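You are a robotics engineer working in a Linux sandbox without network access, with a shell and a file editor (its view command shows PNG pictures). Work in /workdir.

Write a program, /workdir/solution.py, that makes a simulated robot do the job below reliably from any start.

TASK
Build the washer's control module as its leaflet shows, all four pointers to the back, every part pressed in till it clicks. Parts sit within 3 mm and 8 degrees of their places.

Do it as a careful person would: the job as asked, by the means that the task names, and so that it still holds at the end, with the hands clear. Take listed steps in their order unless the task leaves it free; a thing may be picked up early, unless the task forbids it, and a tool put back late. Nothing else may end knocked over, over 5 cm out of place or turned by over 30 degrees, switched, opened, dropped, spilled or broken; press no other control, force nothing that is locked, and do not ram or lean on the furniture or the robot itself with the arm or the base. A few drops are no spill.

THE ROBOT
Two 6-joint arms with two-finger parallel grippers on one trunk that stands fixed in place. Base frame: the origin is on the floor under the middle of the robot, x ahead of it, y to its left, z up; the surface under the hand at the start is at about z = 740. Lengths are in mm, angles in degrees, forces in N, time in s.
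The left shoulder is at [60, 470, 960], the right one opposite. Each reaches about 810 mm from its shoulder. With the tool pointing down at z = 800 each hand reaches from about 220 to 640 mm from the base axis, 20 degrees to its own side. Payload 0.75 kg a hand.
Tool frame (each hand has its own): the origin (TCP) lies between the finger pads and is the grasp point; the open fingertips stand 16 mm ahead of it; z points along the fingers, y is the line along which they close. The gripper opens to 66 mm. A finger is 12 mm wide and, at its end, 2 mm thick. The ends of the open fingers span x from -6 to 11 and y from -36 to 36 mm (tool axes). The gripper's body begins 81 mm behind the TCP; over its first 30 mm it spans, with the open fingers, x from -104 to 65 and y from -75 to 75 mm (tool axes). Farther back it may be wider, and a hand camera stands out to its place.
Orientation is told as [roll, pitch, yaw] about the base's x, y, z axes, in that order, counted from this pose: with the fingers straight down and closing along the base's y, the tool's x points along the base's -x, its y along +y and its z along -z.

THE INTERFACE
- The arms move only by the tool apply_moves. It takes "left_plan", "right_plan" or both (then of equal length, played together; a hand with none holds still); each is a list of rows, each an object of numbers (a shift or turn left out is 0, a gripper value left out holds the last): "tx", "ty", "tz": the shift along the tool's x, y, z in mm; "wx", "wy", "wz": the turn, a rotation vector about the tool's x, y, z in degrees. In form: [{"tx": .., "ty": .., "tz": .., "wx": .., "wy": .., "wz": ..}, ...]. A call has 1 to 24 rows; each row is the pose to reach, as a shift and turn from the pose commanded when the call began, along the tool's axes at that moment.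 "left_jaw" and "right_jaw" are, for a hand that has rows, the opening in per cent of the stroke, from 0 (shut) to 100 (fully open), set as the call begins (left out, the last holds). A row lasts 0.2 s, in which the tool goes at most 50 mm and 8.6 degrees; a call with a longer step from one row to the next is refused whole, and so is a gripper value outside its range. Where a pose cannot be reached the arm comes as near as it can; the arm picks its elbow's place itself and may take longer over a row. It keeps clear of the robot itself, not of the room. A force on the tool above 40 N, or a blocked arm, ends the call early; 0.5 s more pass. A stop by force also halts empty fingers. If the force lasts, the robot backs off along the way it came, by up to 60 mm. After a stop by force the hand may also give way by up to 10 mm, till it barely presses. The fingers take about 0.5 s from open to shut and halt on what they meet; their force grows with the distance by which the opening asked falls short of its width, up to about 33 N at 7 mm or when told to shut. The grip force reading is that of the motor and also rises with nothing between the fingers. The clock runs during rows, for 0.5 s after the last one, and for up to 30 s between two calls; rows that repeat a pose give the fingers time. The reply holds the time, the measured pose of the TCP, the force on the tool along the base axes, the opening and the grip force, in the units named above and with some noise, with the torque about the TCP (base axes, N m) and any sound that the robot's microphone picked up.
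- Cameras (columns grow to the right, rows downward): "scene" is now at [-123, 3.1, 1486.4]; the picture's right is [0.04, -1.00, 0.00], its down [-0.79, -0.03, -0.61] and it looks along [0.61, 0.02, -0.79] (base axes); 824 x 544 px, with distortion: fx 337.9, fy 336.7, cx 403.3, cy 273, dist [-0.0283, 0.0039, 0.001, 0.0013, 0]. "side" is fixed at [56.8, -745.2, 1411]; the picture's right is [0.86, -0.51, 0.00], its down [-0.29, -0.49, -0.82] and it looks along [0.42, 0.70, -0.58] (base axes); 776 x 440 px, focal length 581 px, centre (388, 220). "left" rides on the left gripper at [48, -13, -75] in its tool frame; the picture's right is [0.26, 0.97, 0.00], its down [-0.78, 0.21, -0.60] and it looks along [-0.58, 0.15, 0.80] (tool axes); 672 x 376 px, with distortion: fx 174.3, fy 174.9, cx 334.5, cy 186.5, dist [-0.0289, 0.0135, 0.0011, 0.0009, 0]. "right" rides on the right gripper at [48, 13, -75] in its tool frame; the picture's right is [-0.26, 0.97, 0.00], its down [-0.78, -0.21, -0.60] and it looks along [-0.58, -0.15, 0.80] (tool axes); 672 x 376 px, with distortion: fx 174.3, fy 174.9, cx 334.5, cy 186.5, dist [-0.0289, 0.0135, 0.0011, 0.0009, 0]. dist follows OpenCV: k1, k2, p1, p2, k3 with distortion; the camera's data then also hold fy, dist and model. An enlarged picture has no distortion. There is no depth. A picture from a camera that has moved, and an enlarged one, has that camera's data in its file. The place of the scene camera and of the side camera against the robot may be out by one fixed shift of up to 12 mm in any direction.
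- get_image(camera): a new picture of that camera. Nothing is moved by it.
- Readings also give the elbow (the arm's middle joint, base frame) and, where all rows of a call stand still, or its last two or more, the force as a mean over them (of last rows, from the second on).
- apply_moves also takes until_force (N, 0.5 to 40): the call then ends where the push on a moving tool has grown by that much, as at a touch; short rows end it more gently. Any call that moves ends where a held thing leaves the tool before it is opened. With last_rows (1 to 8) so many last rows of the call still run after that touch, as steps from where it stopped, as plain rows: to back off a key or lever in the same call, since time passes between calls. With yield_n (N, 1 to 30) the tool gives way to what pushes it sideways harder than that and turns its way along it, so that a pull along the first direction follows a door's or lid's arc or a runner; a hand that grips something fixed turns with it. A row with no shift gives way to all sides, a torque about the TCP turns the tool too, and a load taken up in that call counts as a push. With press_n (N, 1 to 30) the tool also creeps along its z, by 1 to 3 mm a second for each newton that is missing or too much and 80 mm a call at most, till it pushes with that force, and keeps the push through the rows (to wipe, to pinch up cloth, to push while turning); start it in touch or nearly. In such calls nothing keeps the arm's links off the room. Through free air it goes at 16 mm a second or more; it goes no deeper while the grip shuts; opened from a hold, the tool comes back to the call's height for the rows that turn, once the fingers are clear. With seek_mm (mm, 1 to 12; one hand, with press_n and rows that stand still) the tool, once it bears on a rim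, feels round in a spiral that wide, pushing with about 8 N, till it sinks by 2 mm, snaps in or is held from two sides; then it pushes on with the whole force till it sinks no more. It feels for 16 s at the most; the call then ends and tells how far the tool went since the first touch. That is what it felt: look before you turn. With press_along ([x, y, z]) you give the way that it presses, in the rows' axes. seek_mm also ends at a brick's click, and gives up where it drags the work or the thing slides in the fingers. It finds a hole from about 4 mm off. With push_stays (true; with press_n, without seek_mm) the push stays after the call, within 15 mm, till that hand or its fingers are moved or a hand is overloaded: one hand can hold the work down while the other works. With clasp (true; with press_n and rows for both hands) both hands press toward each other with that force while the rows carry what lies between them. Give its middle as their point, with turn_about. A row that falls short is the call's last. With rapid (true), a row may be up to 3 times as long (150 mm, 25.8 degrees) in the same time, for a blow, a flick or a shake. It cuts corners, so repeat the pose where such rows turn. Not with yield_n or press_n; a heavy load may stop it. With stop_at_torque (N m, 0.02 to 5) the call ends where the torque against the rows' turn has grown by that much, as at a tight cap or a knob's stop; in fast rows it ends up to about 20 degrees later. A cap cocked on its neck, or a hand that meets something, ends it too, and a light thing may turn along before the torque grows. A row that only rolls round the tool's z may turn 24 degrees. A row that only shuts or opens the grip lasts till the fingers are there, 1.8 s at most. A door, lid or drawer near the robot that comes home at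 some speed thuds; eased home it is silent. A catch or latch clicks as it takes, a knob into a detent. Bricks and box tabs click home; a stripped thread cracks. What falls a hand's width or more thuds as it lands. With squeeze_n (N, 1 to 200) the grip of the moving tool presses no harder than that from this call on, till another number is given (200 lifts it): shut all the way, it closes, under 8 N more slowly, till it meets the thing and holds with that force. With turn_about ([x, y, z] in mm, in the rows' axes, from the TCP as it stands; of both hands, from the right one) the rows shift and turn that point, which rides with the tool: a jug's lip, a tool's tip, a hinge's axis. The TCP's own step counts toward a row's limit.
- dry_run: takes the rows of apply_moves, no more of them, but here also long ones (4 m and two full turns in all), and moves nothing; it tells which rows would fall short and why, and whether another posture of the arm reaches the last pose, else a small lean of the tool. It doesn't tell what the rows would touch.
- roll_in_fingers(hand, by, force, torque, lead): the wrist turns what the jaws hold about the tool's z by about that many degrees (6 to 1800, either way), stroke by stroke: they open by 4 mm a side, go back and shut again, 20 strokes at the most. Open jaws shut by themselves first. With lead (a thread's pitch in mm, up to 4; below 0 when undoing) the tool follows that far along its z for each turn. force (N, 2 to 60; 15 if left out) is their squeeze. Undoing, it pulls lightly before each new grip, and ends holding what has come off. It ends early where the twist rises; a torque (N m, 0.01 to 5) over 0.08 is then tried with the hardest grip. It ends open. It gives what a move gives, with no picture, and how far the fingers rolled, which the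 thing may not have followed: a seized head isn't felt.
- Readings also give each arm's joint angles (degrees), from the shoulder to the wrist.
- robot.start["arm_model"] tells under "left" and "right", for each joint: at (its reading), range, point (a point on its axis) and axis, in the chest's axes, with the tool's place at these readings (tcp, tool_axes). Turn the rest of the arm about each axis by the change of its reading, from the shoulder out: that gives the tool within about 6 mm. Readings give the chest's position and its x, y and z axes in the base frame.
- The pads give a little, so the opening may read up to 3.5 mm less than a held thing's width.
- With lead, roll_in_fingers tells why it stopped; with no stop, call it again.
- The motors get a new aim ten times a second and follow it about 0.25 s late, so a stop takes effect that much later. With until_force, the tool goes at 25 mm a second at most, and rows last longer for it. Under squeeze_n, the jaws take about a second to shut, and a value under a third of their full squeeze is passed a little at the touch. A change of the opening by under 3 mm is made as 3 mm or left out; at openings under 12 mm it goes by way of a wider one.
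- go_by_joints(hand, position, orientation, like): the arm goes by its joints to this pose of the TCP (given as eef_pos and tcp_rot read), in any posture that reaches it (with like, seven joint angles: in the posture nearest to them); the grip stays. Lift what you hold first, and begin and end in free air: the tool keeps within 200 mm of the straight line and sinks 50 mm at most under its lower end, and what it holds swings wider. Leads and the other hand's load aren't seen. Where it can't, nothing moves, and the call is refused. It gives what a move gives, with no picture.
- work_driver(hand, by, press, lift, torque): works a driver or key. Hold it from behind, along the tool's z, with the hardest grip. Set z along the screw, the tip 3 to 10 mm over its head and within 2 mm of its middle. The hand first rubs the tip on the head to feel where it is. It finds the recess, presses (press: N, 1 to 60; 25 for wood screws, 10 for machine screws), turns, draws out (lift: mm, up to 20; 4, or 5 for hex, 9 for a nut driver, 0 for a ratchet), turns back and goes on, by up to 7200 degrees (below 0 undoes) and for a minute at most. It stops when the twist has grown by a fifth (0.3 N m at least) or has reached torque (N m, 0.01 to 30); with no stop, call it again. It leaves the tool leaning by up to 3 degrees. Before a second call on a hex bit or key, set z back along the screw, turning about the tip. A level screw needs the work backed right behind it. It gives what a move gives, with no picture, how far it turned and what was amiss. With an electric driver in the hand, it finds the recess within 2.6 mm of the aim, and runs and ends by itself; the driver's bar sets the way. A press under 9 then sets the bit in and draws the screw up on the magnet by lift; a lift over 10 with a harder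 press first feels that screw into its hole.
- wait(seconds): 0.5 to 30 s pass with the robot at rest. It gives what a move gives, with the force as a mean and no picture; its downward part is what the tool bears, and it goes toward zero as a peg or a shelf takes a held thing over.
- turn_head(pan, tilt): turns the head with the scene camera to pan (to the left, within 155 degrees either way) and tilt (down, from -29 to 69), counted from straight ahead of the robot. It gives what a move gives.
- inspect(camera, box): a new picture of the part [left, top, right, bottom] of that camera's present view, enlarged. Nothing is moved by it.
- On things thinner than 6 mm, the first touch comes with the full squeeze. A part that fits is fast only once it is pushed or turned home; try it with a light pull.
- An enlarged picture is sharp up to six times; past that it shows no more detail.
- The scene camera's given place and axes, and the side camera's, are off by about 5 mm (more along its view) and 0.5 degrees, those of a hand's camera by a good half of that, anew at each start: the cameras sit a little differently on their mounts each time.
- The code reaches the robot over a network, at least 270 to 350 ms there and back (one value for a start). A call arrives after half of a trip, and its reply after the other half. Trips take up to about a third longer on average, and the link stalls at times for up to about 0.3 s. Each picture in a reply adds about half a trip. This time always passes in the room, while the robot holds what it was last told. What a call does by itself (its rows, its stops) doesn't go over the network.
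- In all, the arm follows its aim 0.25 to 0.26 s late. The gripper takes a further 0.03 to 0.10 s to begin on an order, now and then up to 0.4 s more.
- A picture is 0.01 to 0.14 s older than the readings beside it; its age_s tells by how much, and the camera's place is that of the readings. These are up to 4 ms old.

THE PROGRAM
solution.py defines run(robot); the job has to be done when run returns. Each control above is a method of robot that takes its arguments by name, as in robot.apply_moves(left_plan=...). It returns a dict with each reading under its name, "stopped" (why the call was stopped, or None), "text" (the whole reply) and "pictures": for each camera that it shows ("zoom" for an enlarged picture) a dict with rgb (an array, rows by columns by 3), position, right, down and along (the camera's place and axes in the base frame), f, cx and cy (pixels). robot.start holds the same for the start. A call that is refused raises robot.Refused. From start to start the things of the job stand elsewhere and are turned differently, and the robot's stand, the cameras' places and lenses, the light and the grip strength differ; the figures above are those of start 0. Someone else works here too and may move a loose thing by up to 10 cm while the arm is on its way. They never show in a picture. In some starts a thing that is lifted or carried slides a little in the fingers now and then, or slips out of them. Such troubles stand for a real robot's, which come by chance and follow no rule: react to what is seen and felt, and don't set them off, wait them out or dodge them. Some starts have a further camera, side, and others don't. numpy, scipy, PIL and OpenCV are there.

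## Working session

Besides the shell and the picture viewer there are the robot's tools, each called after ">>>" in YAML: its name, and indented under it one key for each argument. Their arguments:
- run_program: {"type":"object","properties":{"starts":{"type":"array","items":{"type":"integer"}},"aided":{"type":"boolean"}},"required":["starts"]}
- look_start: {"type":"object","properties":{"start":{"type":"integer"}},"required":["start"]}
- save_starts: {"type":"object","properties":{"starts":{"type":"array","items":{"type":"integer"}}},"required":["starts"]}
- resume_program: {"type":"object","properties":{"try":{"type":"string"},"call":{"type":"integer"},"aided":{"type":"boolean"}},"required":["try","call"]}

Start 0 reads:
clock: 0.0
left_eef_pos: [358.9, 215.2, 998.2]
left_tcp_rot: [0.5, 0.5, 0.0]
left_contact_force: [0.6, -0.7, 0.0]
left_moment: [-0.03, -0.02, 0.02]
left_opening: 66.1
left_grasp_force: 0.0
left_joint angles: [40.5, 7.8, 0.0, 92.0, 0.0, 80.9, 40.4]
left_elbow: [136.0, 405.2, 1249.0]
right_eef_pos: [334.2, -115.8, 1040.9]
right_tcp_rot: [-0.5, 0.5, 0.2]
right_contact_force: [0.9, 0.1, 0.4]
right_moment: [-0.03, -0.04, 0.0]
right_opening: 66.1
right_grasp_force: 0.1
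right_joint angles: [52.2, 18.3, 0.0, 69.0, 0.1, 93.5, 52.0]
right_elbow: [152.0, -351.0, 1226.1]
chest position: [-0.0, 0.0, 960.1]
chest axes: [[1.0, 0.0004, 0.0], [-0.0004, 1.0, 0.0], [0.0, 0.0, 1.0]]
head pan, tilt: [2.1, 52.5]
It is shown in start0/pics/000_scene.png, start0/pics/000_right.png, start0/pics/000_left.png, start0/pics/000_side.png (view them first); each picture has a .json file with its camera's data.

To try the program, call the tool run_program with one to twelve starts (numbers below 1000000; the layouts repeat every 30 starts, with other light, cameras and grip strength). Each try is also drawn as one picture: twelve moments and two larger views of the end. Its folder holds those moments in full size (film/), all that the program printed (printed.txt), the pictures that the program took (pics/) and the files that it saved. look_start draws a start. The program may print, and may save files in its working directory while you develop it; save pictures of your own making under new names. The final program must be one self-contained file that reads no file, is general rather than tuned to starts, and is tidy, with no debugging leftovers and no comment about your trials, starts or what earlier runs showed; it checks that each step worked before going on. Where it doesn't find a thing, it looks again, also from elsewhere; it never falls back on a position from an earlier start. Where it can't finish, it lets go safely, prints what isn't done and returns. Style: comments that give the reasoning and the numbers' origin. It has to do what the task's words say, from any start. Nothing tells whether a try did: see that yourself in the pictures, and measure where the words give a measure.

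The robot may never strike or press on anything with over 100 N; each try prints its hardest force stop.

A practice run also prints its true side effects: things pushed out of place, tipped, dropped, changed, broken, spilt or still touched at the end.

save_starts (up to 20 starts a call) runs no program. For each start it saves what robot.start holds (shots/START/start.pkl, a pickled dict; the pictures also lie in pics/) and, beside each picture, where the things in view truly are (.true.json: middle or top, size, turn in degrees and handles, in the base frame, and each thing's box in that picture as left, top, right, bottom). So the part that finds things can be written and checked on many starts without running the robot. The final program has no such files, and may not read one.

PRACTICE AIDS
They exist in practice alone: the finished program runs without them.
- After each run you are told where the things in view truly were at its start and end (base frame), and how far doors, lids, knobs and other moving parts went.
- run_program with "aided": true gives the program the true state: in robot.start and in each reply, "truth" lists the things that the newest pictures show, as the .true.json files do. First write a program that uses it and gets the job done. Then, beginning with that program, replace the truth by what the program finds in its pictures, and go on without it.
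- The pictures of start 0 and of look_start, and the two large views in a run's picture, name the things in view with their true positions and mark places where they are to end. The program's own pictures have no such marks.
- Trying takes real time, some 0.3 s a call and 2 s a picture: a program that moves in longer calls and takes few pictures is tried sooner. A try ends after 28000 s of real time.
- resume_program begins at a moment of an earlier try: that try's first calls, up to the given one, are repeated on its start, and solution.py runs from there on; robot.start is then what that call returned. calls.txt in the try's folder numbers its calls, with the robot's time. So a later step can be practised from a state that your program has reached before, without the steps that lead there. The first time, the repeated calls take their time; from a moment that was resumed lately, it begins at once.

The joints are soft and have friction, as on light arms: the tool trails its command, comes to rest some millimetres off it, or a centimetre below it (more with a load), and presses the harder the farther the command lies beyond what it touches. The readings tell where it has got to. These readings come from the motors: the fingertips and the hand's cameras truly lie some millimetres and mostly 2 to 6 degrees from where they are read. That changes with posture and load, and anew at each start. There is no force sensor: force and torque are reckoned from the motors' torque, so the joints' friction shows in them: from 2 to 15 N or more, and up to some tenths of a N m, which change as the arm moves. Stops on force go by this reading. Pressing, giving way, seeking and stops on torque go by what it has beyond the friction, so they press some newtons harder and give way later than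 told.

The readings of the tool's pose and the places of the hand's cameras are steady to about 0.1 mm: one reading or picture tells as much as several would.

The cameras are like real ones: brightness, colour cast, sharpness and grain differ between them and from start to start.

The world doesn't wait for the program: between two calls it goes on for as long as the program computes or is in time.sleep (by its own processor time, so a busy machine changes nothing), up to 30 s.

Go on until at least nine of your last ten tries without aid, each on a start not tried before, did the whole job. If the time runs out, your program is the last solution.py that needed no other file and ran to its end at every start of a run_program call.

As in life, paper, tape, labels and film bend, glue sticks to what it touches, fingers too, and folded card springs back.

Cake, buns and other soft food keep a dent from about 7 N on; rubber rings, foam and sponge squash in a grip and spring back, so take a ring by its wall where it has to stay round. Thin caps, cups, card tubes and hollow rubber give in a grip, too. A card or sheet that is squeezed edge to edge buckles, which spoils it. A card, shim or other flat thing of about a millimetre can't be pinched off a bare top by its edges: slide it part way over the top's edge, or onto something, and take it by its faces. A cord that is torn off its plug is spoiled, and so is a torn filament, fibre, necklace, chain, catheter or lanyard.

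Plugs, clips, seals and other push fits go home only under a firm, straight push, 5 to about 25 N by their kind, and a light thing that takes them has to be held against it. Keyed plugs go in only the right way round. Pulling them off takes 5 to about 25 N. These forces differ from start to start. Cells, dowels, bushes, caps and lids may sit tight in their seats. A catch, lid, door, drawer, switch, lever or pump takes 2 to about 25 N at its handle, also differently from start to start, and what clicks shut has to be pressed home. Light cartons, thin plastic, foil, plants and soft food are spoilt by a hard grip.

```bash
cd /workdir; ls -laR . | head -60; cat start0/pics/*.json; nproc; free -g; python3 --version
```

```text
.:
total 16
drwxr-xr-x  4 agent agent 4096 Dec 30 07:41 .
drwxr-xr-x 22 root  root  4096 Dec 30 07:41 ..
drwxr-xr-x  2 agent agent 4096 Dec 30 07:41 pics
drwxr-xr-x  3 agent agent 4096 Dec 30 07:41 start0

./pics:
total 8
drwxr-xr-x 2 agent agent 4096 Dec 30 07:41 .
drwxr-xr-x 4 agent agent 4096 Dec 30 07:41 ..

./start0:
total 12
drwxr-xr-x 3 agent agent 4096 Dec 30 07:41 .
drwxr-xr-x 4 agent agent 4096 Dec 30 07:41 ..
drwxr-xr-x 2 agent agent 4096 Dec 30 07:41 pics

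./start0/pics:
total 1920
drwxr-xr-x 2 agent agent   4096 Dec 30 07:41 .
drwxr-xr-x 3 agent agent   4096 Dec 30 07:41 ..
-rw-r--r-- 1 agent agent    273 Jan  1  1970 000_left.json
-rw-r--r-- 1 agent agent 360217 Jan  1  1970 000_left.png
-rw-r--r-- 1 agent agent    275 Jan  1  1970 000_right.json
-rw-r--r-- 1 agent agent 331411 Jan  1  1970 000_right.png
-rw-r--r-- 1 agent agent    272 Jan  1  1970 000_scene.json
-rw-r--r-- 1 agent agent 584215 Jan  1  1970 000_scene.png
-rw-r--r-- 1 agent agent    196 Jan  1  1970 000_side.json
-rw-r--r-- 1 agent agent 662865 Jan  1  1970 000_side.png
{"position": [310.8, 202.5, 1074.3], "right": [-0.2544, 0.967, 0.0087], "down": [0.7823, 0.2005, 0.5898], "along": [0.5686, 0.1568, -0.8075], "f": 174.3, "cx": 334.5, "cy": 186.5, "fy": 174.9, "dist": [-0.0289, 0.0135, 0.0011, 0.0009, 0], "model": "radial", "age_s": 0.042}{"position": [287.4, -101.7, 1116.4], "right": [0.2545, 0.967, -0.0121], "down": [0.782, -0.1985, 0.5907], "along": [0.5689, -0.1598, -0.8067], "f": 174.3, "cx": 334.5, "cy": 186.5, "fy": 174.9, "dist": [-0.0289, 0.0135, 0.0011, 0.0009, 0], "model": "radial", "age_s": 0.032}{"position": [-123.0, 3.1, 1486.4], "right": [0.0375, -0.9993, 0.0], "down": [-0.7932, -0.0298, -0.6082], "along": [0.6078, 0.0228, -0.7938], "f": 337.9, "cx": 403.3, "cy": 273.0, "fy": 336.7, "dist": [-0.0283, 0.0039, 0.001, 0.0013, 0], "model": "radial", "age_s": 0.036}{"position": [56.8, -745.2, 1411.0], "right": [0.8593, -0.5115, 0.0], "down": [-0.2944, -0.4945, -0.8178], "along": [0.4183, 0.7027, -0.5755], "f": 580.8, "cx": 388.0, "cy": 220.0, "age_s": 0.101}2
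               total        used        free      shared  buff/cache   available
Mem:               3           0           3           0           0           3
Swap:              0           0           0
Python 3.13.15
```

View /workdir/start0/pics/000_scene.png

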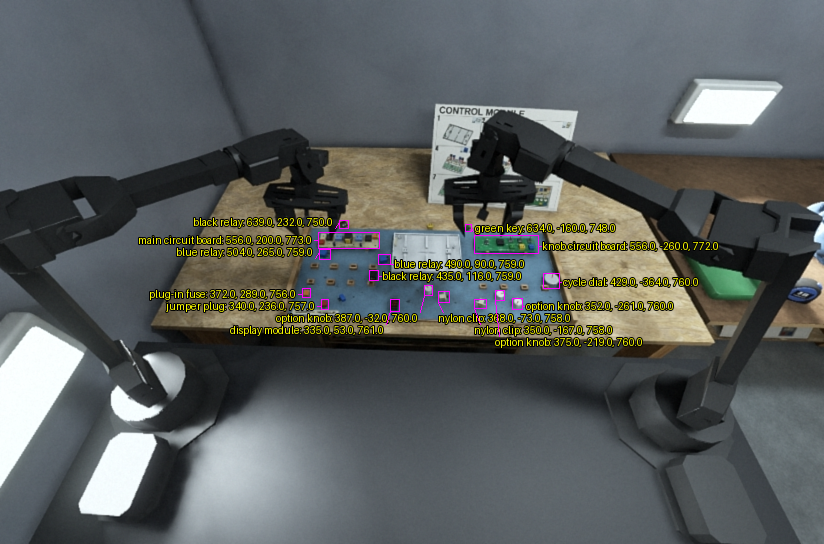

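View /workdir/start0/pics/000_right.png

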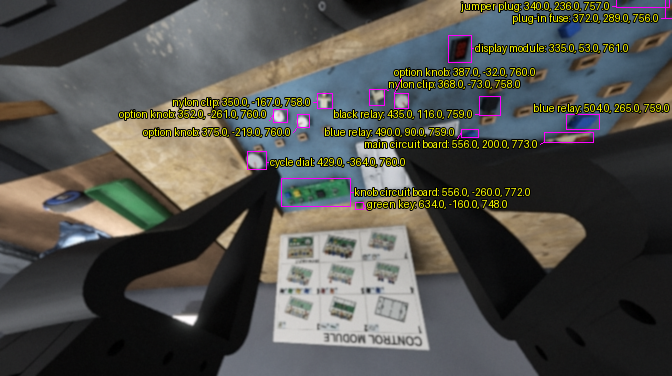

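View /workdir/start0/pics/000_left.png

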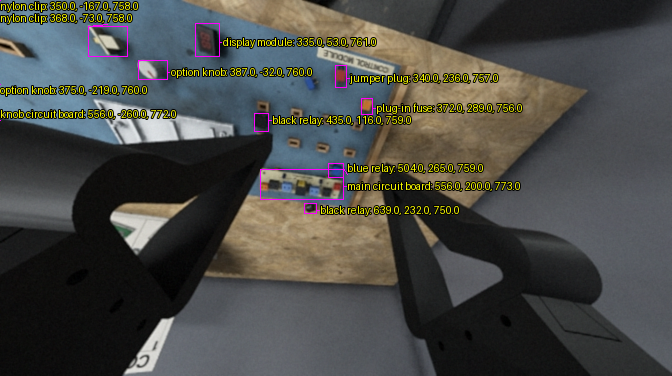

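View /workdir/start0/pics/000_side.png

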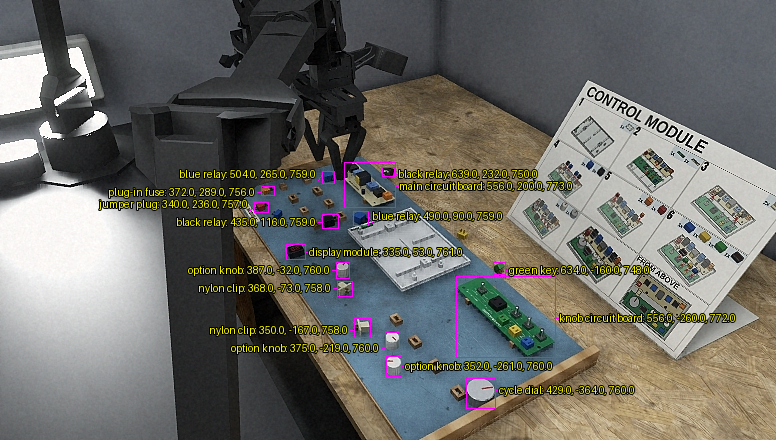

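>>> save_starts:
  starts: [0,1,2,3,4,5,6,7,8,9,10,11,12,13,14,15,16,17,18,19]

```text
shots/0: start.pkl, pics/000_scene.true.json, pics/000_right.true.json, pics/000_left.true.json, pics/000_side.true.json
shots/1: start.pkl, pics/000_scene.true.json, pics/000_right.true.json, pics/000_left.true.json, pics/000_side.true.json
shots/2: start.pkl, pics/000_scene.true.json, pics/000_right.true.json, pics/000_left.true.json, pics/000_side.true.json
shots/3: start.pkl, pics/000_scene.true.json, pics/000_right.true.json, pics/000_left.true.json, pics/000_side.true.json
shots/4: start.pkl, pics/000_scene.true.json, pics/000_right.true.json, pics/000_left.true.json, pics/000_side.true.json
shots/5: start.pkl, pics/000_scene.true.json, pics/000_right.true.json, pics/000_left.true.json, pics/000_side.true.json
shots/6: start.pkl, pics/000_scene.true.json, pics/000_right.true.json, pics/000_left.true.json, pics/000_side.true.json
shots/7: start.pkl, pics/000_scene.true.json, pics/000_right.true.json, pics/000_left.true.json, pics/000_side.true.json
shots/8: start.pkl, pics/000_scene.true.json, pics/000_right.true.json, pics/000_left.true.json, pics/000_side.true.json
shots/9: start.pkl, pics/000_scene.true.json, pics/000_right.true.json, pics/000_left.true.json, pics/000_side.true.json
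shots/10: start.pkl, pics/000_scene.true.json, pics/000_right.true.json, pics/000_left.true.json, pics/000_side.true.json
shots/11: start.pkl, pics/000_scene.true.json, pics/000_right.true.json, pics/000_left.true.json, pics/000_side.true.json
shots/12: start.pkl, pics/000_scene.true.json, pics/000_right.true.json, pics/000_left.true.json, pics/000_side.true.json
shots/13: start.pkl, pics/000_scene.true.json, pics/000_right.true.json, pics/000_left.true.json, pics/000_side.true.json
shots/14: start.pkl, pics/000_scene.true.json, pics/000_right.true.json, pics/000_left.true.json, pics/000_side.true.json
shots/15: start.pkl, pics/000_scene.true.json, pics/000_right.true.json, pics/000_left.true.json, pics/000_side.true.json
shots/16: start.pkl, pics/000_scene.true.json, pics/000_right.true.json, pics/000_left.true.json, pics/000_side.true.json
shots/17: start.pkl, pics/000_scene.true.json, pics/000_right.true.json, pics/000_left.true.json, pics/000_side.true.json
shots/18: start.pkl, pics/000_scene.true.json, pics/000_right.true.json, pics/000_left.true.json, pics/000_side.true.json
shots/19: start.pkl, pics/000_scene.true.json, pics/000_right.true.json, pics/000_left.true.json, pics/000_side.true.json
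```

>>> look_start:
  start: 1

```text
clock: 0.0
left_eef_pos: [359.4, 213.9, 1042.4]
left_tcp_rot: [0.4, 0.4, 0.0]
left_contact_force: [-0.9, -0.9, 0.0]
left_moment: [0.0, 0.0, -0.02]
left_opening: 66.0
left_grasp_force: 0.1
left_joint angles: [40.5, 7.1, 0.0, 84.5, -0.1, 89.0, 40.5]
left_elbow: [133.2, 407.0, 1250.1]
right_eef_pos: [345.5, -77.0, 981.7]
right_tcp_rot: [-0.7, 0.4, 0.0]
right_contact_force: [0.3, 0.9, -0.9]
right_moment: [0.03, 0.0, 0.01]
right_opening: 66.0
right_grasp_force: 0.0
right_joint angles: [54.1, 26.9, 0.0, 66.7, -0.1, 87.1, 54.0]
right_elbow: [171.2, -317.0, 1200.2]
chest position: [-0.1, -0.1, 960.1]
chest axes: [[1.0, 0.0, 0.0], [0.0, 1.0, 0.0], [0.0, 0.0, 1.0]]
head pan, tilt: [14.0, 41.5]
pictures: runs/002_start1/pics/000_scene.png, runs/002_start1/pics/000_right.png, runs/002_start1/pics/000_left.png, runs/002_start1/pics/000_side.png
```

```bash
cd /workdir; ls shots/0 shots/0/pics; cat shots/0/pics/000_scene.true.json; echo; python3 -c "
import pickle
d=pickle.load(open('shots/0/start.pkl','rb'))
for k,v in d.items():
    if k=='pictures':
        for c,p in v.items(): print(c,{a:(b.shape if hasattr(b,'shape') else b) for a,b in p.items()})
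    else: print(k,repr(v))
"; pip list 2>/dev/null
```

```text
shots/0:
pics
start.pkl

shots/0/pics:
000_left.json
000_left.png
000_left.true.json
000_right.json
000_right.png
000_right.true.json
000_scene.json
000_scene.png
000_scene.true.json
000_side.json
000_side.png
000_side.true.json
{"time_s": 0.0, "things": [{"name": "nylon clip", "centre": [368.0, -73.0, 758.0], "size": [14.0, 26.0, 24.0], "yaw": 99.0, "tilt": 94, "foot_top_z": [750.0, 766.0], "box": [438, 291, 449, 302]}, {"name": "nylon clip", "centre": [350.0, -167.0, 758.0], "size": [14.0, 26.0, 24.0], "yaw": -19.0, "tilt": 94, "foot_top_z": [750.0, 766.0], "box": [474, 299, 486, 308]}, {"name": "main circuit board", "centre": [556.0, 200.0, 773.0], "size": [176.0, 54.0, 24.0], "yaw": -90.0, "tilt": 0, "foot_top_z": [761.0, 785.0], "box": [318, 232, 379, 248]}, {"name": "knob circuit board", "centre": [556.0, -260.0, 772.0], "size": [176.0, 54.0, 22.0], "yaw": -90.0, "tilt": 0, "foot_top_z": [761.0, 783.0], "box": [474, 235, 538, 253]}, {"name": "black relay", "centre": [639.0, 232.0, 750.0], "size": [20.0, 16.0, 28.0], "yaw": -58.0, "tilt": 61, "foot_top_z": [736.0, 764.0], "box": [339, 220, 348, 228]}, {"name": "blue relay", "centre": [504.0, 265.0, 759.0], "size": [20.0, 16.0, 28.0], "yaw": 170.0, "tilt": 90, "foot_top_z": [751.0, 767.0], "box": [319, 249, 330, 259]}, {"name": "blue relay", "centre": [490.0, 90.0, 759.0], "size": [20.0, 16.0, 28.0], "yaw": -159.0, "tilt": 90, "foot_top_z": [751.0, 767.0], "box": [378, 254, 390, 264]}, {"name": "black relay", "centre": [435.0, 116.0, 759.0], "size": [20.0, 16.0, 28.0], "yaw": -97.0, "tilt": 90, "foot_top_z": [751.0, 767.0], "box": [369, 270, 378, 280]}, {"name": "jumper plug", "centre": [340.0, 236.0, 757.0], "size": [15.0, 12.0, 22.0], "yaw": -84.0, "tilt":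 90, "foot_top_z": [751.0, 763.0], "box": [321, 299, 328, 309]}, {"name": "plug-in fuse", "centre": [372.0, 289.0, 756.0], "size": [15.0, 10.0, 24.0], "yaw": -90.0, "tilt": 90, "foot_top_z": [751.0, 761.0], "box": [302, 288, 310, 297]}, {"name": "cycle dial", "centre": [429.0, -364.0, 760.0], "size": [38.0, 38.0, 19.0], "yaw": -112.0, "tilt": 0, "foot_top_z": [751.0, 770.0], "box": [543, 273, 559, 288]}, {"name": "option knob", "centre": [375.0, -219.0, 760.0], "size": [21.0, 21.0, 19.0], "yaw": -175.0, "tilt": 0, "foot_top_z": [751.0, 770.0], "box": [495, 290, 504, 300]}, {"name": "option knob", "centre": [387.0, -32.0, 760.0], "size": [21.0, 21.0, 19.0], "yaw": -58.0, "tilt": 0, "foot_top_z": [751.0, 770.0], "box": [424, 285, 432, 295]}, {"name": "option knob", "centre": [352.0, -261.0, 760.0], "size": [21.0, 21.0, 19.0], "yaw": 57.0, "tilt": 0, "foot_top_z": [751.0, 770.0], "box": [512, 298, 522, 309]}, {"name": "display module", "centre": [335.0, 53.0, 761.0], "size": [28.0, 20.0, 21.0], "yaw": -4.0, "tilt": 0, "foot_top_z": [751.0, 772.0], "box": [390, 299, 399, 311]}, {"name": "green key", "centre": [634.0, -160.0, 748.0], "size": [18.0, 13.0, 18.0], "yaw": -82.0, "tilt": 53, "foot_top_z": [736.0, 761.0], "box": [465, 224, 471, 231]}]}
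stopped None
text 'clock: 0.0\nleft_eef_pos: [358.9, 215.2, 998.2]\nleft_tcp_rot: [0.5, 0.5, 0.0]\nleft_contact_force: [0.6, -0.7, 0.0]\nleft_moment: [-0.03, -0.02, 0.02]\nleft_opening: 66.1\nleft_grasp_force: 0.0\nleft_joint angles: [40.5, 7.8, 0.0, 92.0, 0.0, 80.9, 40.4]\nleft_elbow: [136.0, 405.2, 1249.0]\nright_eef_pos: [334.2, -115.8, 1040.9]\nright_tcp_rot: [-0.5, 0.5, 0.2]\nright_contact_force: [0.9, 0.1, 0.4]\nright_moment: [-0.03, -0.04, 0.0]\nright_opening: 66.1\nright_grasp_force: 0.1\nright_joint angles: [52.2, 18.3, 0.0, 69.0, 0.1, 93.5, 52.0]\nright_elbow: [152.0, -351.0, 1226.1]\nchest position: [-0.0, 0.0, 960.1]\nchest axes: [[1.0, 0.0004, 0.0], [-0.0004, 1.0, 0.0], [0.0, 0.0, 1.0]]\nhead pan, tilt: [2.1, 52.5]'
clock 0.0
left_eef_pos [358.9, 215.2, 998.2]
left_tcp_rot [0.5, 0.5, 0.0]
left_contact_force [0.6, -0.7, 0.0]
left_moment [-0.03, -0.02, 0.02]
left_opening 66.1
left_grasp_force 0.0
left_joint angles [40.5, 7.8, 0.0, 92.0, 0.0, 80.9, 40.4]
left_elbow [136.0, 405.2, 1249.0]
right_eef_pos [334.2, -115.8, 1040.9]
right_tcp_rot [-0.5, 0.5, 0.2]
right_contact_force [0.9, 0.1, 0.4]
right_moment [-0.03, -0.04, 0.0]
right_opening 66.1
right_grasp_force 0.1
right_joint angles [52.2, 18.3, 0.0, 69.0, 0.1, 93.5, 52.0]
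right_elbow [152.0, -351.0, 1226.1]
chest position [-0.0, 0.0, 960.1]
chest axes [[1.0, 0.0004, 0.0], [-0.0004, 1.0, 0.0], [0.0, 0.0, 1.0]]
head pan, tilt [2.1, 52.5]
scene {'position': (3,), 'right': (3,), 'down': (3,), 'along': (3,), 'f': 337.9, 'cx': 403.3, 'cy': 273.0, 'fy': 336.7, 'dist': (5,), 'model': 'radial', 'age_s': 0.036, 'rgb': (544, 824, 3)}
right {'position': (3,), 'right': (3,), 'down': (3,), 'along': (3,), 'f': 174.3, 'cx': 334.5, 'cy': 186.5, 'fy': 174.9, 'dist': (5,), 'model': 'radial', 'age_s': 0.032, 'rgb': (376, 672, 3)}
left {'position': (3,), 'right': (3,), 'down': (3,), 'along': (3,), 'f': 174.3, 'cx': 334.5, 'cy': 186.5, 'fy': 174.9, 'dist': (5,), 'model': 'radial', 'age_s': 0.042, 'rgb': (376, 672, 3)}
side {'position': (3,), 'right': (3,), 'down': (3,), 'along': (3,), 'f': 580.8, 'cx': 388.0, 'cy': 220.0, 'age_s': 0.101, 'rgb': (440, 776, 3)}
arm_model {'left': {'at': [40.49, 7.79, 0.0, 92.05, -0.01, 80.85, 40.43], 'range': [[-175.0, 175.0], [-104.0, 70.0], [0.0, 0.0], [2.0, 178.0], [-175.0, 175.0], [-105.0, 126.0], [-175.0, 175.0]], 'point': [[60.0, 470.0, -48.0], [60.0, 470.0, 0.0], [60.0, 470.0, 0.0], [135.8, 405.3, 289.2], [285.7, 277.3, 255.0], [360.6, 213.4, 237.9], [359.6, 214.2, 133.2]], 'axis': [[0.0, 0.0, -1.0], [0.6493, 0.7605, 0.0], [0.0, 0.0, 0.0], [0.6493, 0.7605, 0.0], [-0.7493, 0.6398, 0.1708], [0.6493, 0.7605, 0.0001], [0.0091, -0.0079, 0.9999]], 'slides': [False, False, False, False, False, False, False], 'tcp': [358.9, 214.9, 38.2], 'tool_axes': [[-1.0, 0.0003, 0.0083], [0.0004, 1.0, 0.0079], [-0.0083, 0.0079, -0.9999]]}, 'right': {'at': [52.21, 18.27, 0.0, 68.96, 0.12, 93.47, 52.03], 'range': [[-175.0, 175.0], [-104.0, 70.0], [0.0, 0.0], [2.0, 178.0], [-175.0, 175.0], [-105.0, 126.0], [-175.0, 175.0]], 'point': [[60.0, -470.0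, -48.1], [60.0, -470.0, 0.0], [60.0, -470.0, 0.0], [152.3, -351.0, 266.2], [274.7, -193.1, 275.9], [335.9, -114.2, 280.7], [334.9, -115.1, 176.0]], 'axis': [[0.0, 0.0, 1.0], [-0.7903, 0.6127, 0.0], [0.0, 0.0, 0.0], [-0.7903, 0.6127, 0.0], [0.612, 0.7894, 0.0483], [-0.7904, 0.6127, 0.002], [-0.0091, -0.0085, -0.9999]], 'slides': [False, False, False, False, False, False, False], 'tcp': [334.1, -115.9, 81.0], 'tool_axes': [[-1.0, -0.0024, 0.0083], [-0.0025, 1.0, -0.0085], [-0.0083, -0.0085, -0.9999]]}}
```

View /workdir/runs/002_start1/pics/000_scene.png

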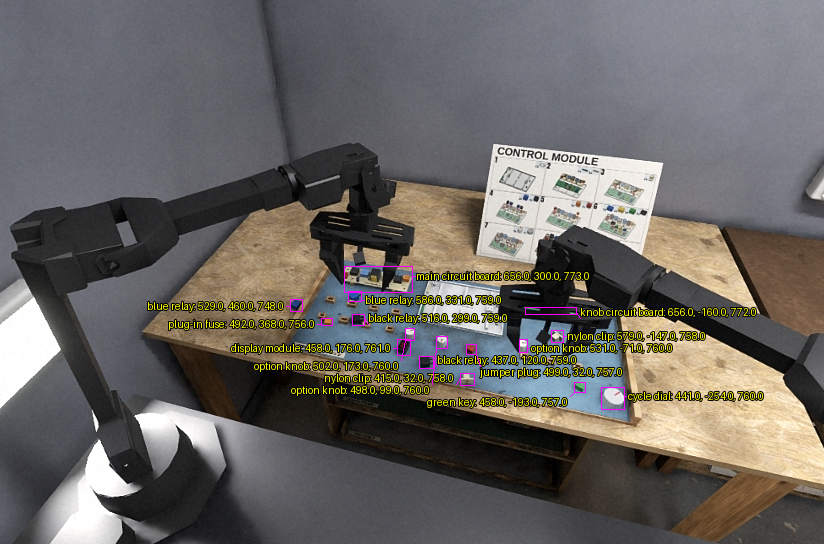

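View /workdir/runs/002_start1/pics/000_side.png

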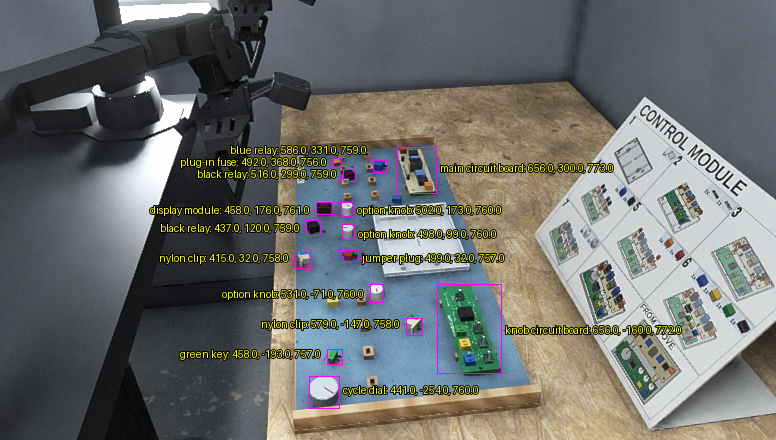

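```bash
cd /workdir; cat > lst.py <<'E'
import json,glob,sys,pickle
for s in sys.argv[1:]:
    seen={}
    for f in sorted(glob.glob(f'shots/{s}/pics/*.true.json')):
        for t in json.load(open(f))['things']:
            seen[(t['name'],tuple(t['centre']))]=t
    d=pickle.load(open(f'shots/{s}/start.pkl','rb'))
    print('START',s,list(d['pictures']),d['pictures']['scene']['position'],d['pictures']['scene']['f'],d['pictures']['left']['f'],d['left_eef_pos'],d['right_eef_pos'])
    for k in sorted(seen):
        t=seen[k]; print('  ',t['name'],t['centre'],t['size'],t['yaw'],t['tilt'],t['foot_top_z'],{a:b for a,b in t.items() if a not in('name','centre','size','yaw','tilt','foot_top_z','box')})
E
python3 lst.py 0 1 2 3 4 5; python3 -c "import numpy,scipy,cv2,PIL;print(numpy.__version__,scipy.__version__,cv2.__version__,PIL.__version__)"; python3 -c "import numba" ; python3 -c "import torch"; python3 -c "import matplotlib"; which gcc g++ cc clang
```

```text
START 0 ['scene', 'right', 'left', 'side'] [-123.     3.1 1486.4] 337.9 174.3 [358.9, 215.2, 998.2] [334.2, -115.8, 1040.9]
   black relay [435.0, 116.0, 759.0] [20.0, 16.0, 28.0] -97.0 90 [751.0, 767.0] {}
   black relay [639.0, 232.0, 750.0] [20.0, 16.0, 28.0] -58.0 61 [736.0, 764.0] {}
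   blue relay [490.0, 90.0, 759.0] [20.0, 16.0, 28.0] -159.0 90 [751.0, 767.0] {}
   blue relay [504.0, 265.0, 759.0] [20.0, 16.0, 28.0] 170.0 90 [751.0, 767.0] {}
   cycle dial [429.0, -364.0, 760.0] [38.0, 38.0, 19.0] -112.0 0 [751.0, 770.0] {}
   display module [335.0, 53.0, 761.0] [28.0, 20.0, 21.0] -4.0 0 [751.0, 772.0] {}
   green key [634.0, -160.0, 748.0] [18.0, 13.0, 18.0] -82.0 53 [736.0, 761.0] {}
   jumper plug [340.0, 236.0, 757.0] [15.0, 12.0, 22.0] -84.0 90 [751.0, 763.0] {}
   knob circuit board [556.0, -260.0, 772.0] [176.0, 54.0, 22.0] -90.0 0 [761.0, 783.0] {}
   main circuit board [556.0, 200.0, 773.0] [176.0, 54.0, 24.0] -90.0 0 [761.0, 785.0] {}
   nylon clip [350.0, -167.0, 758.0] [14.0, 26.0, 24.0] -19.0 94 [750.0, 766.0] {}
   nylon clip [368.0, -73.0, 758.0] [14.0, 26.0, 24.0] 99.0 94 [750.0, 766.0] {}
   option knob [352.0, -261.0, 760.0] [21.0, 21.0, 19.0] 57.0 0 [751.0, 770.0] {}
   option knob [375.0, -219.0, 760.0] [21.0, 21.0, 19.0] -175.0 0 [751.0, 770.0] {}
   option knob [387.0, -32.0, 760.0] [21.0, 21.0, 19.0] -58.0 0 [751.0, 770.0] {}
   plug-in fuse [372.0, 289.0, 756.0] [15.0, 10.0, 24.0] -90.0 90 [751.0, 761.0] {}
START 1 ['scene', 'right', 'left', 'side'] [-114.2   23.1 1503.9] 437.3 174.3 [359.4, 213.9, 1042.4] [345.5, -77.0, 981.7]
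   black relay [437.0, 120.0, 759.0] [20.0, 16.0, 28.0] -160.0 90 [751.0, 767.0] {}
   black relay [516.0, 299.0, 759.0] [20.0, 16.0, 28.0] -159.0 90 [751.0, 767.0] {}
   blue relay [529.0, 460.0, 748.0] [20.0, 16.0, 28.0] 168.0 90 [740.0, 756.0] {}
   blue relay [586.0, 331.0, 759.0] [20.0, 16.0, 28.0] -124.0 90 [751.0, 767.0] {}
   cycle dial [441.0, -254.0, 760.0] [38.0, 38.0, 19.0] -134.0 0 [751.0, 770.0] {}
   display module [458.0, 176.0, 761.0] [28.0, 20.0, 21.0] 171.0 0 [751.0, 772.0] {}
   green key [458.0, -193.0, 757.0] [18.0, 13.0, 18.0] -115.0 90 [751.0, 764.0] {}
   jumper plug [499.0, 32.0, 757.0] [15.0, 12.0, 22.0] -114.0 90 [751.0, 763.0] {}
   knob circuit board [656.0, -160.0, 772.0] [176.0, 54.0, 22.0] -90.0 0 [761.0, 783.0] {}
   main circuit board [656.0, 300.0, 773.0] [176.0, 54.0, 24.0] -90.0 0 [761.0, 785.0] {}
   nylon clip [415.0, 32.0, 758.0] [14.0, 26.0, 24.0] 15.0 94 [750.0, 766.0] {}
   nylon clip [579.0, -147.0, 758.0] [14.0, 26.0, 24.0] 138.0 94 [750.0, 766.0] {}
   option knob [498.0, 99.0, 760.0] [21.0, 21.0, 19.0] 88.0 0 [751.0, 770.0] {}
   option knob [502.0, 173.0, 760.0] [21.0, 21.0, 19.0] -143.0 0 [751.0, 770.0] {}
   option knob [531.0, -71.0, 760.0] [21.0, 21.0, 19.0] -179.0 0 [751.0, 770.0] {}
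   plug-in fuse [492.0, 368.0, 756.0] [15.0, 10.0, 24.0] 13.0 90 [751.0, 761.0] {}
START 2 ['scene', 'right', 'left', 'side'] [-122.4   33.6 1495.9] 355.3 174.3 [374.9, 185.9, 1020.3] [339.0, -102.2, 1039.1]
   black relay [365.0, 266.0, 759.0] [20.0, 16.0, 28.0] -163.0 90 [751.0, 767.0] {}
   black relay [373.0, 217.0, 759.0] [20.0, 16.0, 28.0] 123.0 90 [751.0, 767.0] {}
   blue relay [325.0, 352.0, 759.0] [20.0, 16.0, 28.0] 13.0 90 [751.0, 767.0] {}
   blue relay [339.0, 27.0, 759.0] [20.0, 16.0, 28.0] -41.0 90 [751.0, 767.0] {}
   cycle dial [482.0, -240.0, 760.0] [38.0, 38.0, 19.0] 37.0 0 [751.0, 770.0] {}
   display module [436.0, 391.0, 761.0] [28.0, 20.0, 21.0] -108.0 90 [751.0, 771.0] {}
   green key [419.0, 153.0, 757.0] [18.0, 13.0, 18.0] 36.0 90 [751.0, 764.0] {}
   jumper plug [410.0, 26.0, 757.0] [15.0, 12.0, 22.0] 57.0 90 [751.0, 763.0] {}
   knob circuit board [556.0, -160.0, 772.0] [176.0, 54.0, 22.0] -90.0 0 [761.0, 783.0] {}
   main circuit board [556.0, 300.0, 773.0] [176.0, 54.0, 24.0] -90.0 0 [761.0, 785.0] {}
   nylon clip [321.0, -22.0, 758.0] [14.0, 26.0, 24.0] 52.0 94 [750.0, 766.0] {}
   nylon clip [358.0, -49.0, 758.0] [14.0, 26.0, 24.0] 144.0 94 [750.0, 766.0] {}
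   option knob [324.0, -187.0, 760.0] [21.0, 21.0, 19.0] -10.0 0 [751.0, 770.0] {}
   option knob [476.0, -145.0, 760.0] [21.0, 21.0, 19.0] -14.0 0 [751.0, 770.0] {}
   option knob [500.0, -86.0, 760.0] [21.0, 21.0, 19.0] 51.0 0 [751.0, 770.0] {}
   plug-in fuse [486.0, 191.0, 756.0] [15.0, 10.0, 24.0] -159.0 90 [751.0, 761.0] {}
START 3 ['scene', 'right', 'left', 'side'] [-117.9   14.  1494.8] 377.6 174.3 [351.7, 226.9, 1083.3] [330.9, -126.2, 1044.7]
   black relay [312.0, 18.0, 759.0] [20.0, 16.0, 28.0] -6.0 90 [751.0, 767.0] {}
   black relay [636.0, 417.0, 750.0] [20.0, 16.0, 28.0] -91.0 61 [736.0, 764.0] {}
   blue relay [314.0, 375.0, 759.0] [20.0, 16.0, 28.0] 68.0 90 [751.0, 767.0] {}
   blue relay [321.0, 250.0, 759.0] [20.0, 16.0, 28.0] -21.0 90 [751.0, 767.0] {}
   cycle dial [312.0, 105.0, 760.0] [38.0, 38.0, 19.0] 84.0 0 [751.0, 770.0] {}
   display module [420.0, 258.0, 761.0] [28.0, 20.0, 21.0] 31.0 0 [751.0, 772.0] {}
   green key [348.0, -165.0, 757.0] [18.0, 13.0, 18.0] -71.0 90 [751.0, 764.0] {}
   jumper plug [354.0, 77.0, 757.0] [15.0, 12.0, 22.0] -94.0 90 [751.0, 763.0] {}
   knob circuit board [556.0, -60.0, 772.0] [176.0, 54.0, 22.0] -90.0 0 [761.0, 783.0] {}
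   main circuit board [556.0, 400.0, 773.0] [176.0, 54.0, 24.0] -90.0 0 [761.0, 785.0] {}
   nylon clip [307.0, 176.0, 758.0] [14.0, 26.0, 24.0] 177.0 98 [749.0, 766.0] {}
   nylon clip [354.0, 36.0, 758.0] [14.0, 26.0, 24.0] 36.0 94 [750.0, 766.0] {}
   option knob [308.0, -92.0, 760.0] [21.0, 21.0, 19.0] 88.0 0 [751.0, 770.0] {}
   option knob [359.0, 305.0, 760.0] [21.0, 21.0, 19.0] 105.0 0 [751.0, 770.0] {}
   option knob [385.0, 131.0, 760.0] [21.0, 21.0, 19.0] -165.0 0 [751.0, 770.0] {}
   plug-in fuse [406.0, 429.0, 765.0] [15.0, 10.0, 24.0] 100.0 0 [753.0, 777.0] {}
START 4 ['scene', 'right', 'left', 'side'] [-128.2  -19.1 1483. ] 374.7 174.3 [350.6, 48.0, 961.2] [327.1, -312.4, 1059.3]
   black relay [355.0, 151.0, 759.0] [20.0, 16.0, 28.0] -97.0 90 [751.0, 767.0] {}
   black relay [376.0, 70.0, 759.0] [20.0, 16.0, 28.0] -95.0 90 [751.0, 767.0] {}
   blue relay [421.0, 57.0, 759.0] [20.0, 16.0, 28.0] 1.0 90 [751.0, 767.0] {}
   blue relay [505.0, 300.0, 759.0] [20.0, 16.0, 28.0] 104.0 90 [751.0, 767.0] {}
   cycle dial [406.0, -136.0, 760.0] [38.0, 38.0, 19.0] 118.0 0 [751.0, 770.0] {}
   display module [312.0, 34.0, 761.0] [28.0, 20.0, 21.0] -17.0 0 [751.0, 772.0] {}
   green key [384.0, -206.0, 757.0] [18.0, 13.0, 18.0] -48.0 90 [751.0, 764.0] {}
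   jumper plug [309.0, 142.0, 757.0] [15.0, 12.0, 22.0] 23.0 90 [751.0, 763.0] {}
   knob circuit board [556.0, -260.0, 772.0] [176.0, 54.0, 22.0] -90.0 0 [761.0, 783.0] {}
   main circuit board [556.0, 200.0, 773.0] [176.0, 54.0, 24.0] -90.0 0 [761.0, 785.0] {}
   nylon clip [330.0, -231.0, 758.0] [14.0, 26.0, 24.0] -167.0 94 [750.0, 766.0] {}
   nylon clip [381.0, -311.0, 758.0] [14.0, 26.0, 24.0] 158.0 94 [750.0, 766.0] {}
   option knob [321.0, -372.0, 760.0] [21.0, 21.0, 19.0] -72.0 0 [751.0, 770.0] {}
   option knob [428.0, -360.0, 760.0] [21.0, 21.0, 19.0] -74.0 0 [751.0, 770.0] {}
   option knob [450.0, -242.0, 760.0] [21.0, 21.0, 19.0] 104.0 0 [751.0, 770.0] {}
   plug-in fuse [447.0, 354.0, 745.0] [15.0, 10.0, 24.0] 66.0 90 [740.0, 750.0] {}
START 5 ['scene', 'right', 'left', 'side'] [-126.9   10.2 1482.5] 442.5 174.3 [391.3, 209.4, 985.8] [323.7, -142.6, 1041.7]
   black relay [439.0, 13.0, 759.0] [20.0, 16.0, 28.0] 30.0 90 [751.0, 767.0] {}
   black relay [587.0, 363.0, 759.0] [20.0, 16.0, 28.0] -113.0 90 [751.0, 767.0] {}
   blue relay [413.0, 339.0, 759.0] [20.0, 16.0, 28.0] -60.0 90 [751.0, 767.0] {}
   blue relay [591.0, 278.0, 759.0] [20.0, 16.0, 28.0] 31.0 90 [751.0, 767.0] {}
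   cycle dial [429.0, -111.0, 760.0] [38.0, 38.0, 19.0] 159.0 0 [751.0, 770.0] {}
   display module [426.0, 417.0, 761.0] [28.0, 20.0, 21.0] 179.0 0 [751.0, 772.0] {}
   green key [424.0, -164.0, 757.0] [18.0, 13.0, 18.0] 147.0 90 [751.0, 764.0] {}
   jumper plug [516.0, 120.0, 757.0] [15.0, 12.0, 22.0] -45.0 90 [751.0, 763.0] {}
   knob circuit board [656.0, -110.0, 772.0] [176.0, 54.0, 22.0] -90.0 0 [761.0, 783.0] {}
   main circuit board [656.0, 350.0, 773.0] [176.0, 54.0, 24.0] -90.0 0 [761.0, 785.0] {}
   nylon clip [488.0, 63.0, 758.0] [14.0, 26.0, 24.0] -56.0 94 [750.0, 766.0] {}
   nylon clip [589.0, -137.0, 758.0] [14.0, 26.0, 24.0] -3.0 94 [750.0, 766.0] {}
   option knob [413.0, 126.0, 760.0] [21.0, 21.0, 19.0] 60.0 0 [751.0, 770.0] {}
   option knob [465.0, 108.0, 760.0] [21.0, 21.0, 19.0] -152.0 0 [751.0, 770.0] {}
   option knob [470.0, -41.0, 760.0] [21.0, 21.0, 19.0] -105.0 0 [751.0, 770.0] {}
   plug-in fuse [452.0, 378.0, 756.0] [15.0, 10.0, 24.0] 48.0 90 [751.0, 761.0] {}
2.3.5 1.16.1 4.12.0 12.3.0Traceback (most recent call last):
  File "<string>", line 1, in <module>
    import numba
ModuleNotFoundError: No module named 'numba'
Traceback (most recent call last):
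  File "<string>", line 1, in <module>
    import torch
ModuleNotFoundError: No module named 'torch'
Traceback (most recent call last):
  File "<string>", line 1, in <module>
    import matplotlib
ModuleNotFoundError: No module named 'matplotlib'
which: no gcc in (/usr/local/sbin:/usr/local/bin:/usr/sbin:/usr/bin:/sbin:/bin)
which: no g++ in (/usr/local/sbin:/usr/local/bin:/usr/sbin:/usr/bin:/sbin:/bin)
which: no cc in (/usr/local/sbin:/usr/local/bin:/usr/sbin:/usr/bin:/sbin:/bin)
which: no clang in (/usr/local/sbin:/usr/local/bin:/usr/sbin:/usr/bin:/sbin:/bin)
```

```bash
cd /workdir; cat > solution.py <<'E'
import numpy as np
def run(robot):
    s = robot.start
    print(s['text'])
    # raise arms and swing outwards
    rows=[{"tz":-10*(i+1),"ty":30*(i+1)} for i in range(8)]
    rowsr=[{"tz":-10*(i+1),"ty":-40*(i+1)} for i in range(8)]
    r=robot.apply_moves(left_plan=rows,right_plan=rowsr)
    print(r['text'])
    print(r.keys(), r['pictures'].keys())
    r=robot.get_image(camera='scene')
    print(r['text'])
    r=robot.inspect(camera='scene',box=[430,100,580,210]); print(r['text'])
    print({k:(v.shape if k=='rgb' else v) for k,v in r['pictures']['zoom'].items()})
    for b in ([430,100,510,160],[500,100,580,160],[430,155,510,215],[500,155,580,215],[290,210,420,320],[380,210,500,320],[460,210,580,320]):
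        r=robot.inspect(camera='scene',box=b); print(r['text'])
    for b in ([500,70,776,370],[510,70,660,220],[640,110,776,260],[510,170,660,320],[600,220,760,370],[330,190,480,300],[440,260,570,370],[320,150,420,230]):
        r=robot.inspect(camera='side',box=b); print(r['text'])
E
```

```text
(no output)
```

>>> run_program:
  starts: [0]
  aided: true

```text
start 0: the program ran to its end; ended at 12 s after 18 calls; force stops 0; side effects: none; picture: runs/003_start0/film.png
truly, at the start (base frame, mm): nylon clip middle [368.0, -73.0, 758.0], turned 99.0 degrees; nylon clip middle [350.0, -167.0, 758.0], turned -19.0 degrees; main circuit board middle [556.0, 200.0, 773.0], turned -90.0 degrees; knob circuit board middle [556.0, -260.0, 772.0], turned -90.0 degrees; black relay middle [639.0, 232.0, 750.0], turned -58.0 degrees; blue relay middle [504.0, 265.0, 759.0], turned 170.0 degrees; blue relay middle [490.0, 90.0, 759.0], turned -159.0 degrees; black relay middle [435.0, 116.0, 759.0], turned -97.0 degrees; jumper plug middle [340.0, 236.0, 757.0], turned -84.0 degrees; plug-in fuse middle [372.0, 289.0, 756.0], turned -90.0 degrees; cycle dial middle [429.0, -364.0, 760.0], turned -112.0 degrees; option knob middle [375.0, -219.0, 760.0], turned -175.0 degrees; option knob middle [387.0, -32.0, 760.0], turned -58.0 degrees; option knob middle [352.0, -261.0, 760.0], turned 57.0 degrees; display module middle [335.0, 53.0, 761.0], turned -4.0 degrees; green key middle [634.0, -160.0, 748.0], turned -82.0 degrees
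truly, at the end (base frame, mm): nylon clip middle [368.0, -73.0, 758.0], turned 99.0 degrees; nylon clip middle [350.0, -167.0, 758.0], turned -19.0 degrees; main circuit board middle [556.0, 200.0, 773.0], turned -90.0 degrees; knob circuit board middle [556.0, -260.0, 772.0], turned -90.0 degrees; black relay middle [639.0, 232.0, 750.0], turned -58.0 degrees; blue relay middle [504.0, 265.0, 759.0], turned 170.0 degrees; blue relay middle [490.0, 90.0, 759.0], turned -159.0 degrees; black relay middle [435.0, 116.0, 759.0], turned -97.0 degrees; jumper plug middle [340.0, 236.0, 757.0], turned -84.0 degrees; plug-in fuse middle [372.0, 289.0, 756.0], turned -90.0 degrees; cycle dial middle [429.0, -364.0, 760.0], turned -112.0 degrees; option knob middle [375.0, -219.0, 760.0], turned -175.0 degrees; option knob middle [387.0, -32.0, 760.0], turned -58.0 degrees; option knob middle [352.0, -261.0, 760.0], turned 57.0 degrees; display module middle [335.0, 53.0, 761.0], turned -4.0 degrees; green key middle [634.0, -160.0, 748.0], turned -82.0 degrees
lbow: [152.0, -351.0, 1226.1]
chest position: [-0.0, 0.0, 960.1]
chest axes: [[1.0, 0.0004, 0.0], [-0.0004, 1.0, 0.0], [0.0, 0.0, 1.0]]
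head pan, tilt: [2.1, 52.5]
clock: 2.3
left_eef_pos: [359.9, 453.6, 1070.8]
left_tcp_rot: [-0.3, 1.8, 0.0]
left_contact_force: [0.8, 0.3, -4.7]
left_moment: [0.01, -0.12, 0.01]
left_opening: 66.1
left_grasp_force: 0.1
left_joint angles: [2.9, -10.0, 0.0, 99.1, 0.4, 92.7, 2.8]
left_elbow: [67.1, 470.1, 1265.8]
right_eef_pos: [337.4, -435.4, 1116.8]
right_tcp_rot: [0.2, 1.5, 0.2]
right_contact_force: [0.5, -0.2, -1.6]
right_moment: [-0.02, -0.18, -0.03]
right_opening: 66.1
right_grasp_force: 0.1
right_joint angles: [6.8, -13.2, 0.0, 93.5, 0.4, 101.2, 6.7]
right_elbow: [49.1, -471.0, 1266.1]
left joints allow a turn about the tool's z of: [170.0, -170.0]
right joints allow a turn about the tool's z of: [160.0, -180.0]
chest position: [-0.0, 0.0, 960.1]
chest axes: [[1.0, 0.0, 0.0], [0.0, 1.0, 0.0], [0.0, 0.0, 1.0]]
head pan, tilt: [2.1, 52.5]
dict_keys(['stopped', 'text', 'clock', 'left_eef_pos', 'left_tcp_rot', 'left_contact_force', 'left_moment', 'left_opening', 'left_grasp_force', 'left_joint angles', 'left_elbow', 'right_eef_pos', 'right_tcp_rot', 'right_contact_force', 'right_moment', 'right_opening', 'right_grasp_force', 'right_joint angles', 'right_elbow', "left joints allow a turn about the tool's z of", "right joints allow a turn about the tool's z of", 'chest position', 'chest axes', 'head pan, tilt', 'truth', 'pictures']) dict_keys([])
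taken
4.81 times; it has an f, cx and cy of its own
{'position': array([-123. ,    3.1, 1486.4]), 'right': array([ 0.0371, -0.9993,  0.    ]), 'down': array([-0.7932, -0.0295, -0.6082]), 'along': array([ 0.6078,  0.0226, -0.7938]), 'f': 1624.5, 'cx': -82.8, 'cy': 847.5, 'age_s': 0.05, 'rgb': (543, 824, 3)}
8.81 times; it has an f, cx and cy of its own
8.73 times; it has an f, cx and cy of its own
8.92 times; it has an f, cx and cy of its own
8.84 times; it has an f, cx and cy of its own
4.89 times; it has an f, cx and cy of its own
4.90 times; it has an f, cx and cy of its own
4.89 times; it has an f, cx and cy of its own
1.47 times; it has an f, cx and cy of its own
2.93 times; it has an f, cx and cy of its own
2.93 times; it has an f, cx and cy of its own
2.93 times; it has an f, cx and cy of its own
2.93 times; it has an f, cx and cy of its own
4.00 times; it has an f, cx and cy of its own
4.00 times; it has an f, cx and cy of its own
5.50 times; it has an f, cx and cy of its own
```

```bash
cd /workdir; ls runs/003_start0 runs/003_start0/*/; cat runs/003_start0/calls.txt | cut -c1-200
```

```text
runs/003_start0:
calls.txt
film
film.png
pics
printed.txt
solution.py

runs/003_start0/film/:
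00_0s.png
01_0s.png
02_3s.png
03_3s.png
04_3s.png
05_3s.png
06_8s.png
07_8s.png
08_8s.png
09_8s.png
10_12s.png
11_12s.png

runs/003_start0/pics/:
000_left.json
000_left.png
000_right.json
000_right.png
000_scene.json
000_scene.png
000_side.json
000_side.png
002_scene.json
002_scene.png
003_zoom.json
003_zoom.png
004_zoom.json
004_zoom.png
005_zoom.json
005_zoom.png
006_zoom.json
006_zoom.png
007_zoom.json
007_zoom.png
008_zoom.json
008_zoom.png
009_zoom.json
009_zoom.png
010_zoom.json
010_zoom.png
011_zoom.json
011_zoom.png
013_zoom.json
013_zoom.png
014_zoom.json
014_zoom.png
015_zoom.json
015_zoom.png
016_zoom.json
016_zoom.png
017_zoom.json
017_zoom.png
018_zoom.json
018_zoom.png
019_zoom.json
019_zoom.png
1 2.3 s apply_moves
2 2.8 s get_image
3 3.3 s inspect
4 3.9 s inspect
5 4.4 s inspect
6 5.0 s inspect
7 5.6 s inspect
8 6.2 s inspect
9 6.8 s inspect
10 7.3 s inspect
11 7.9 s inspect
12 8.4 s inspect
13 9.0 s inspect
14 9.5 s inspect
15 10.0 s inspect
16 10.5 s inspect
17 11.1 s inspect
18 11.7 s inspect
```

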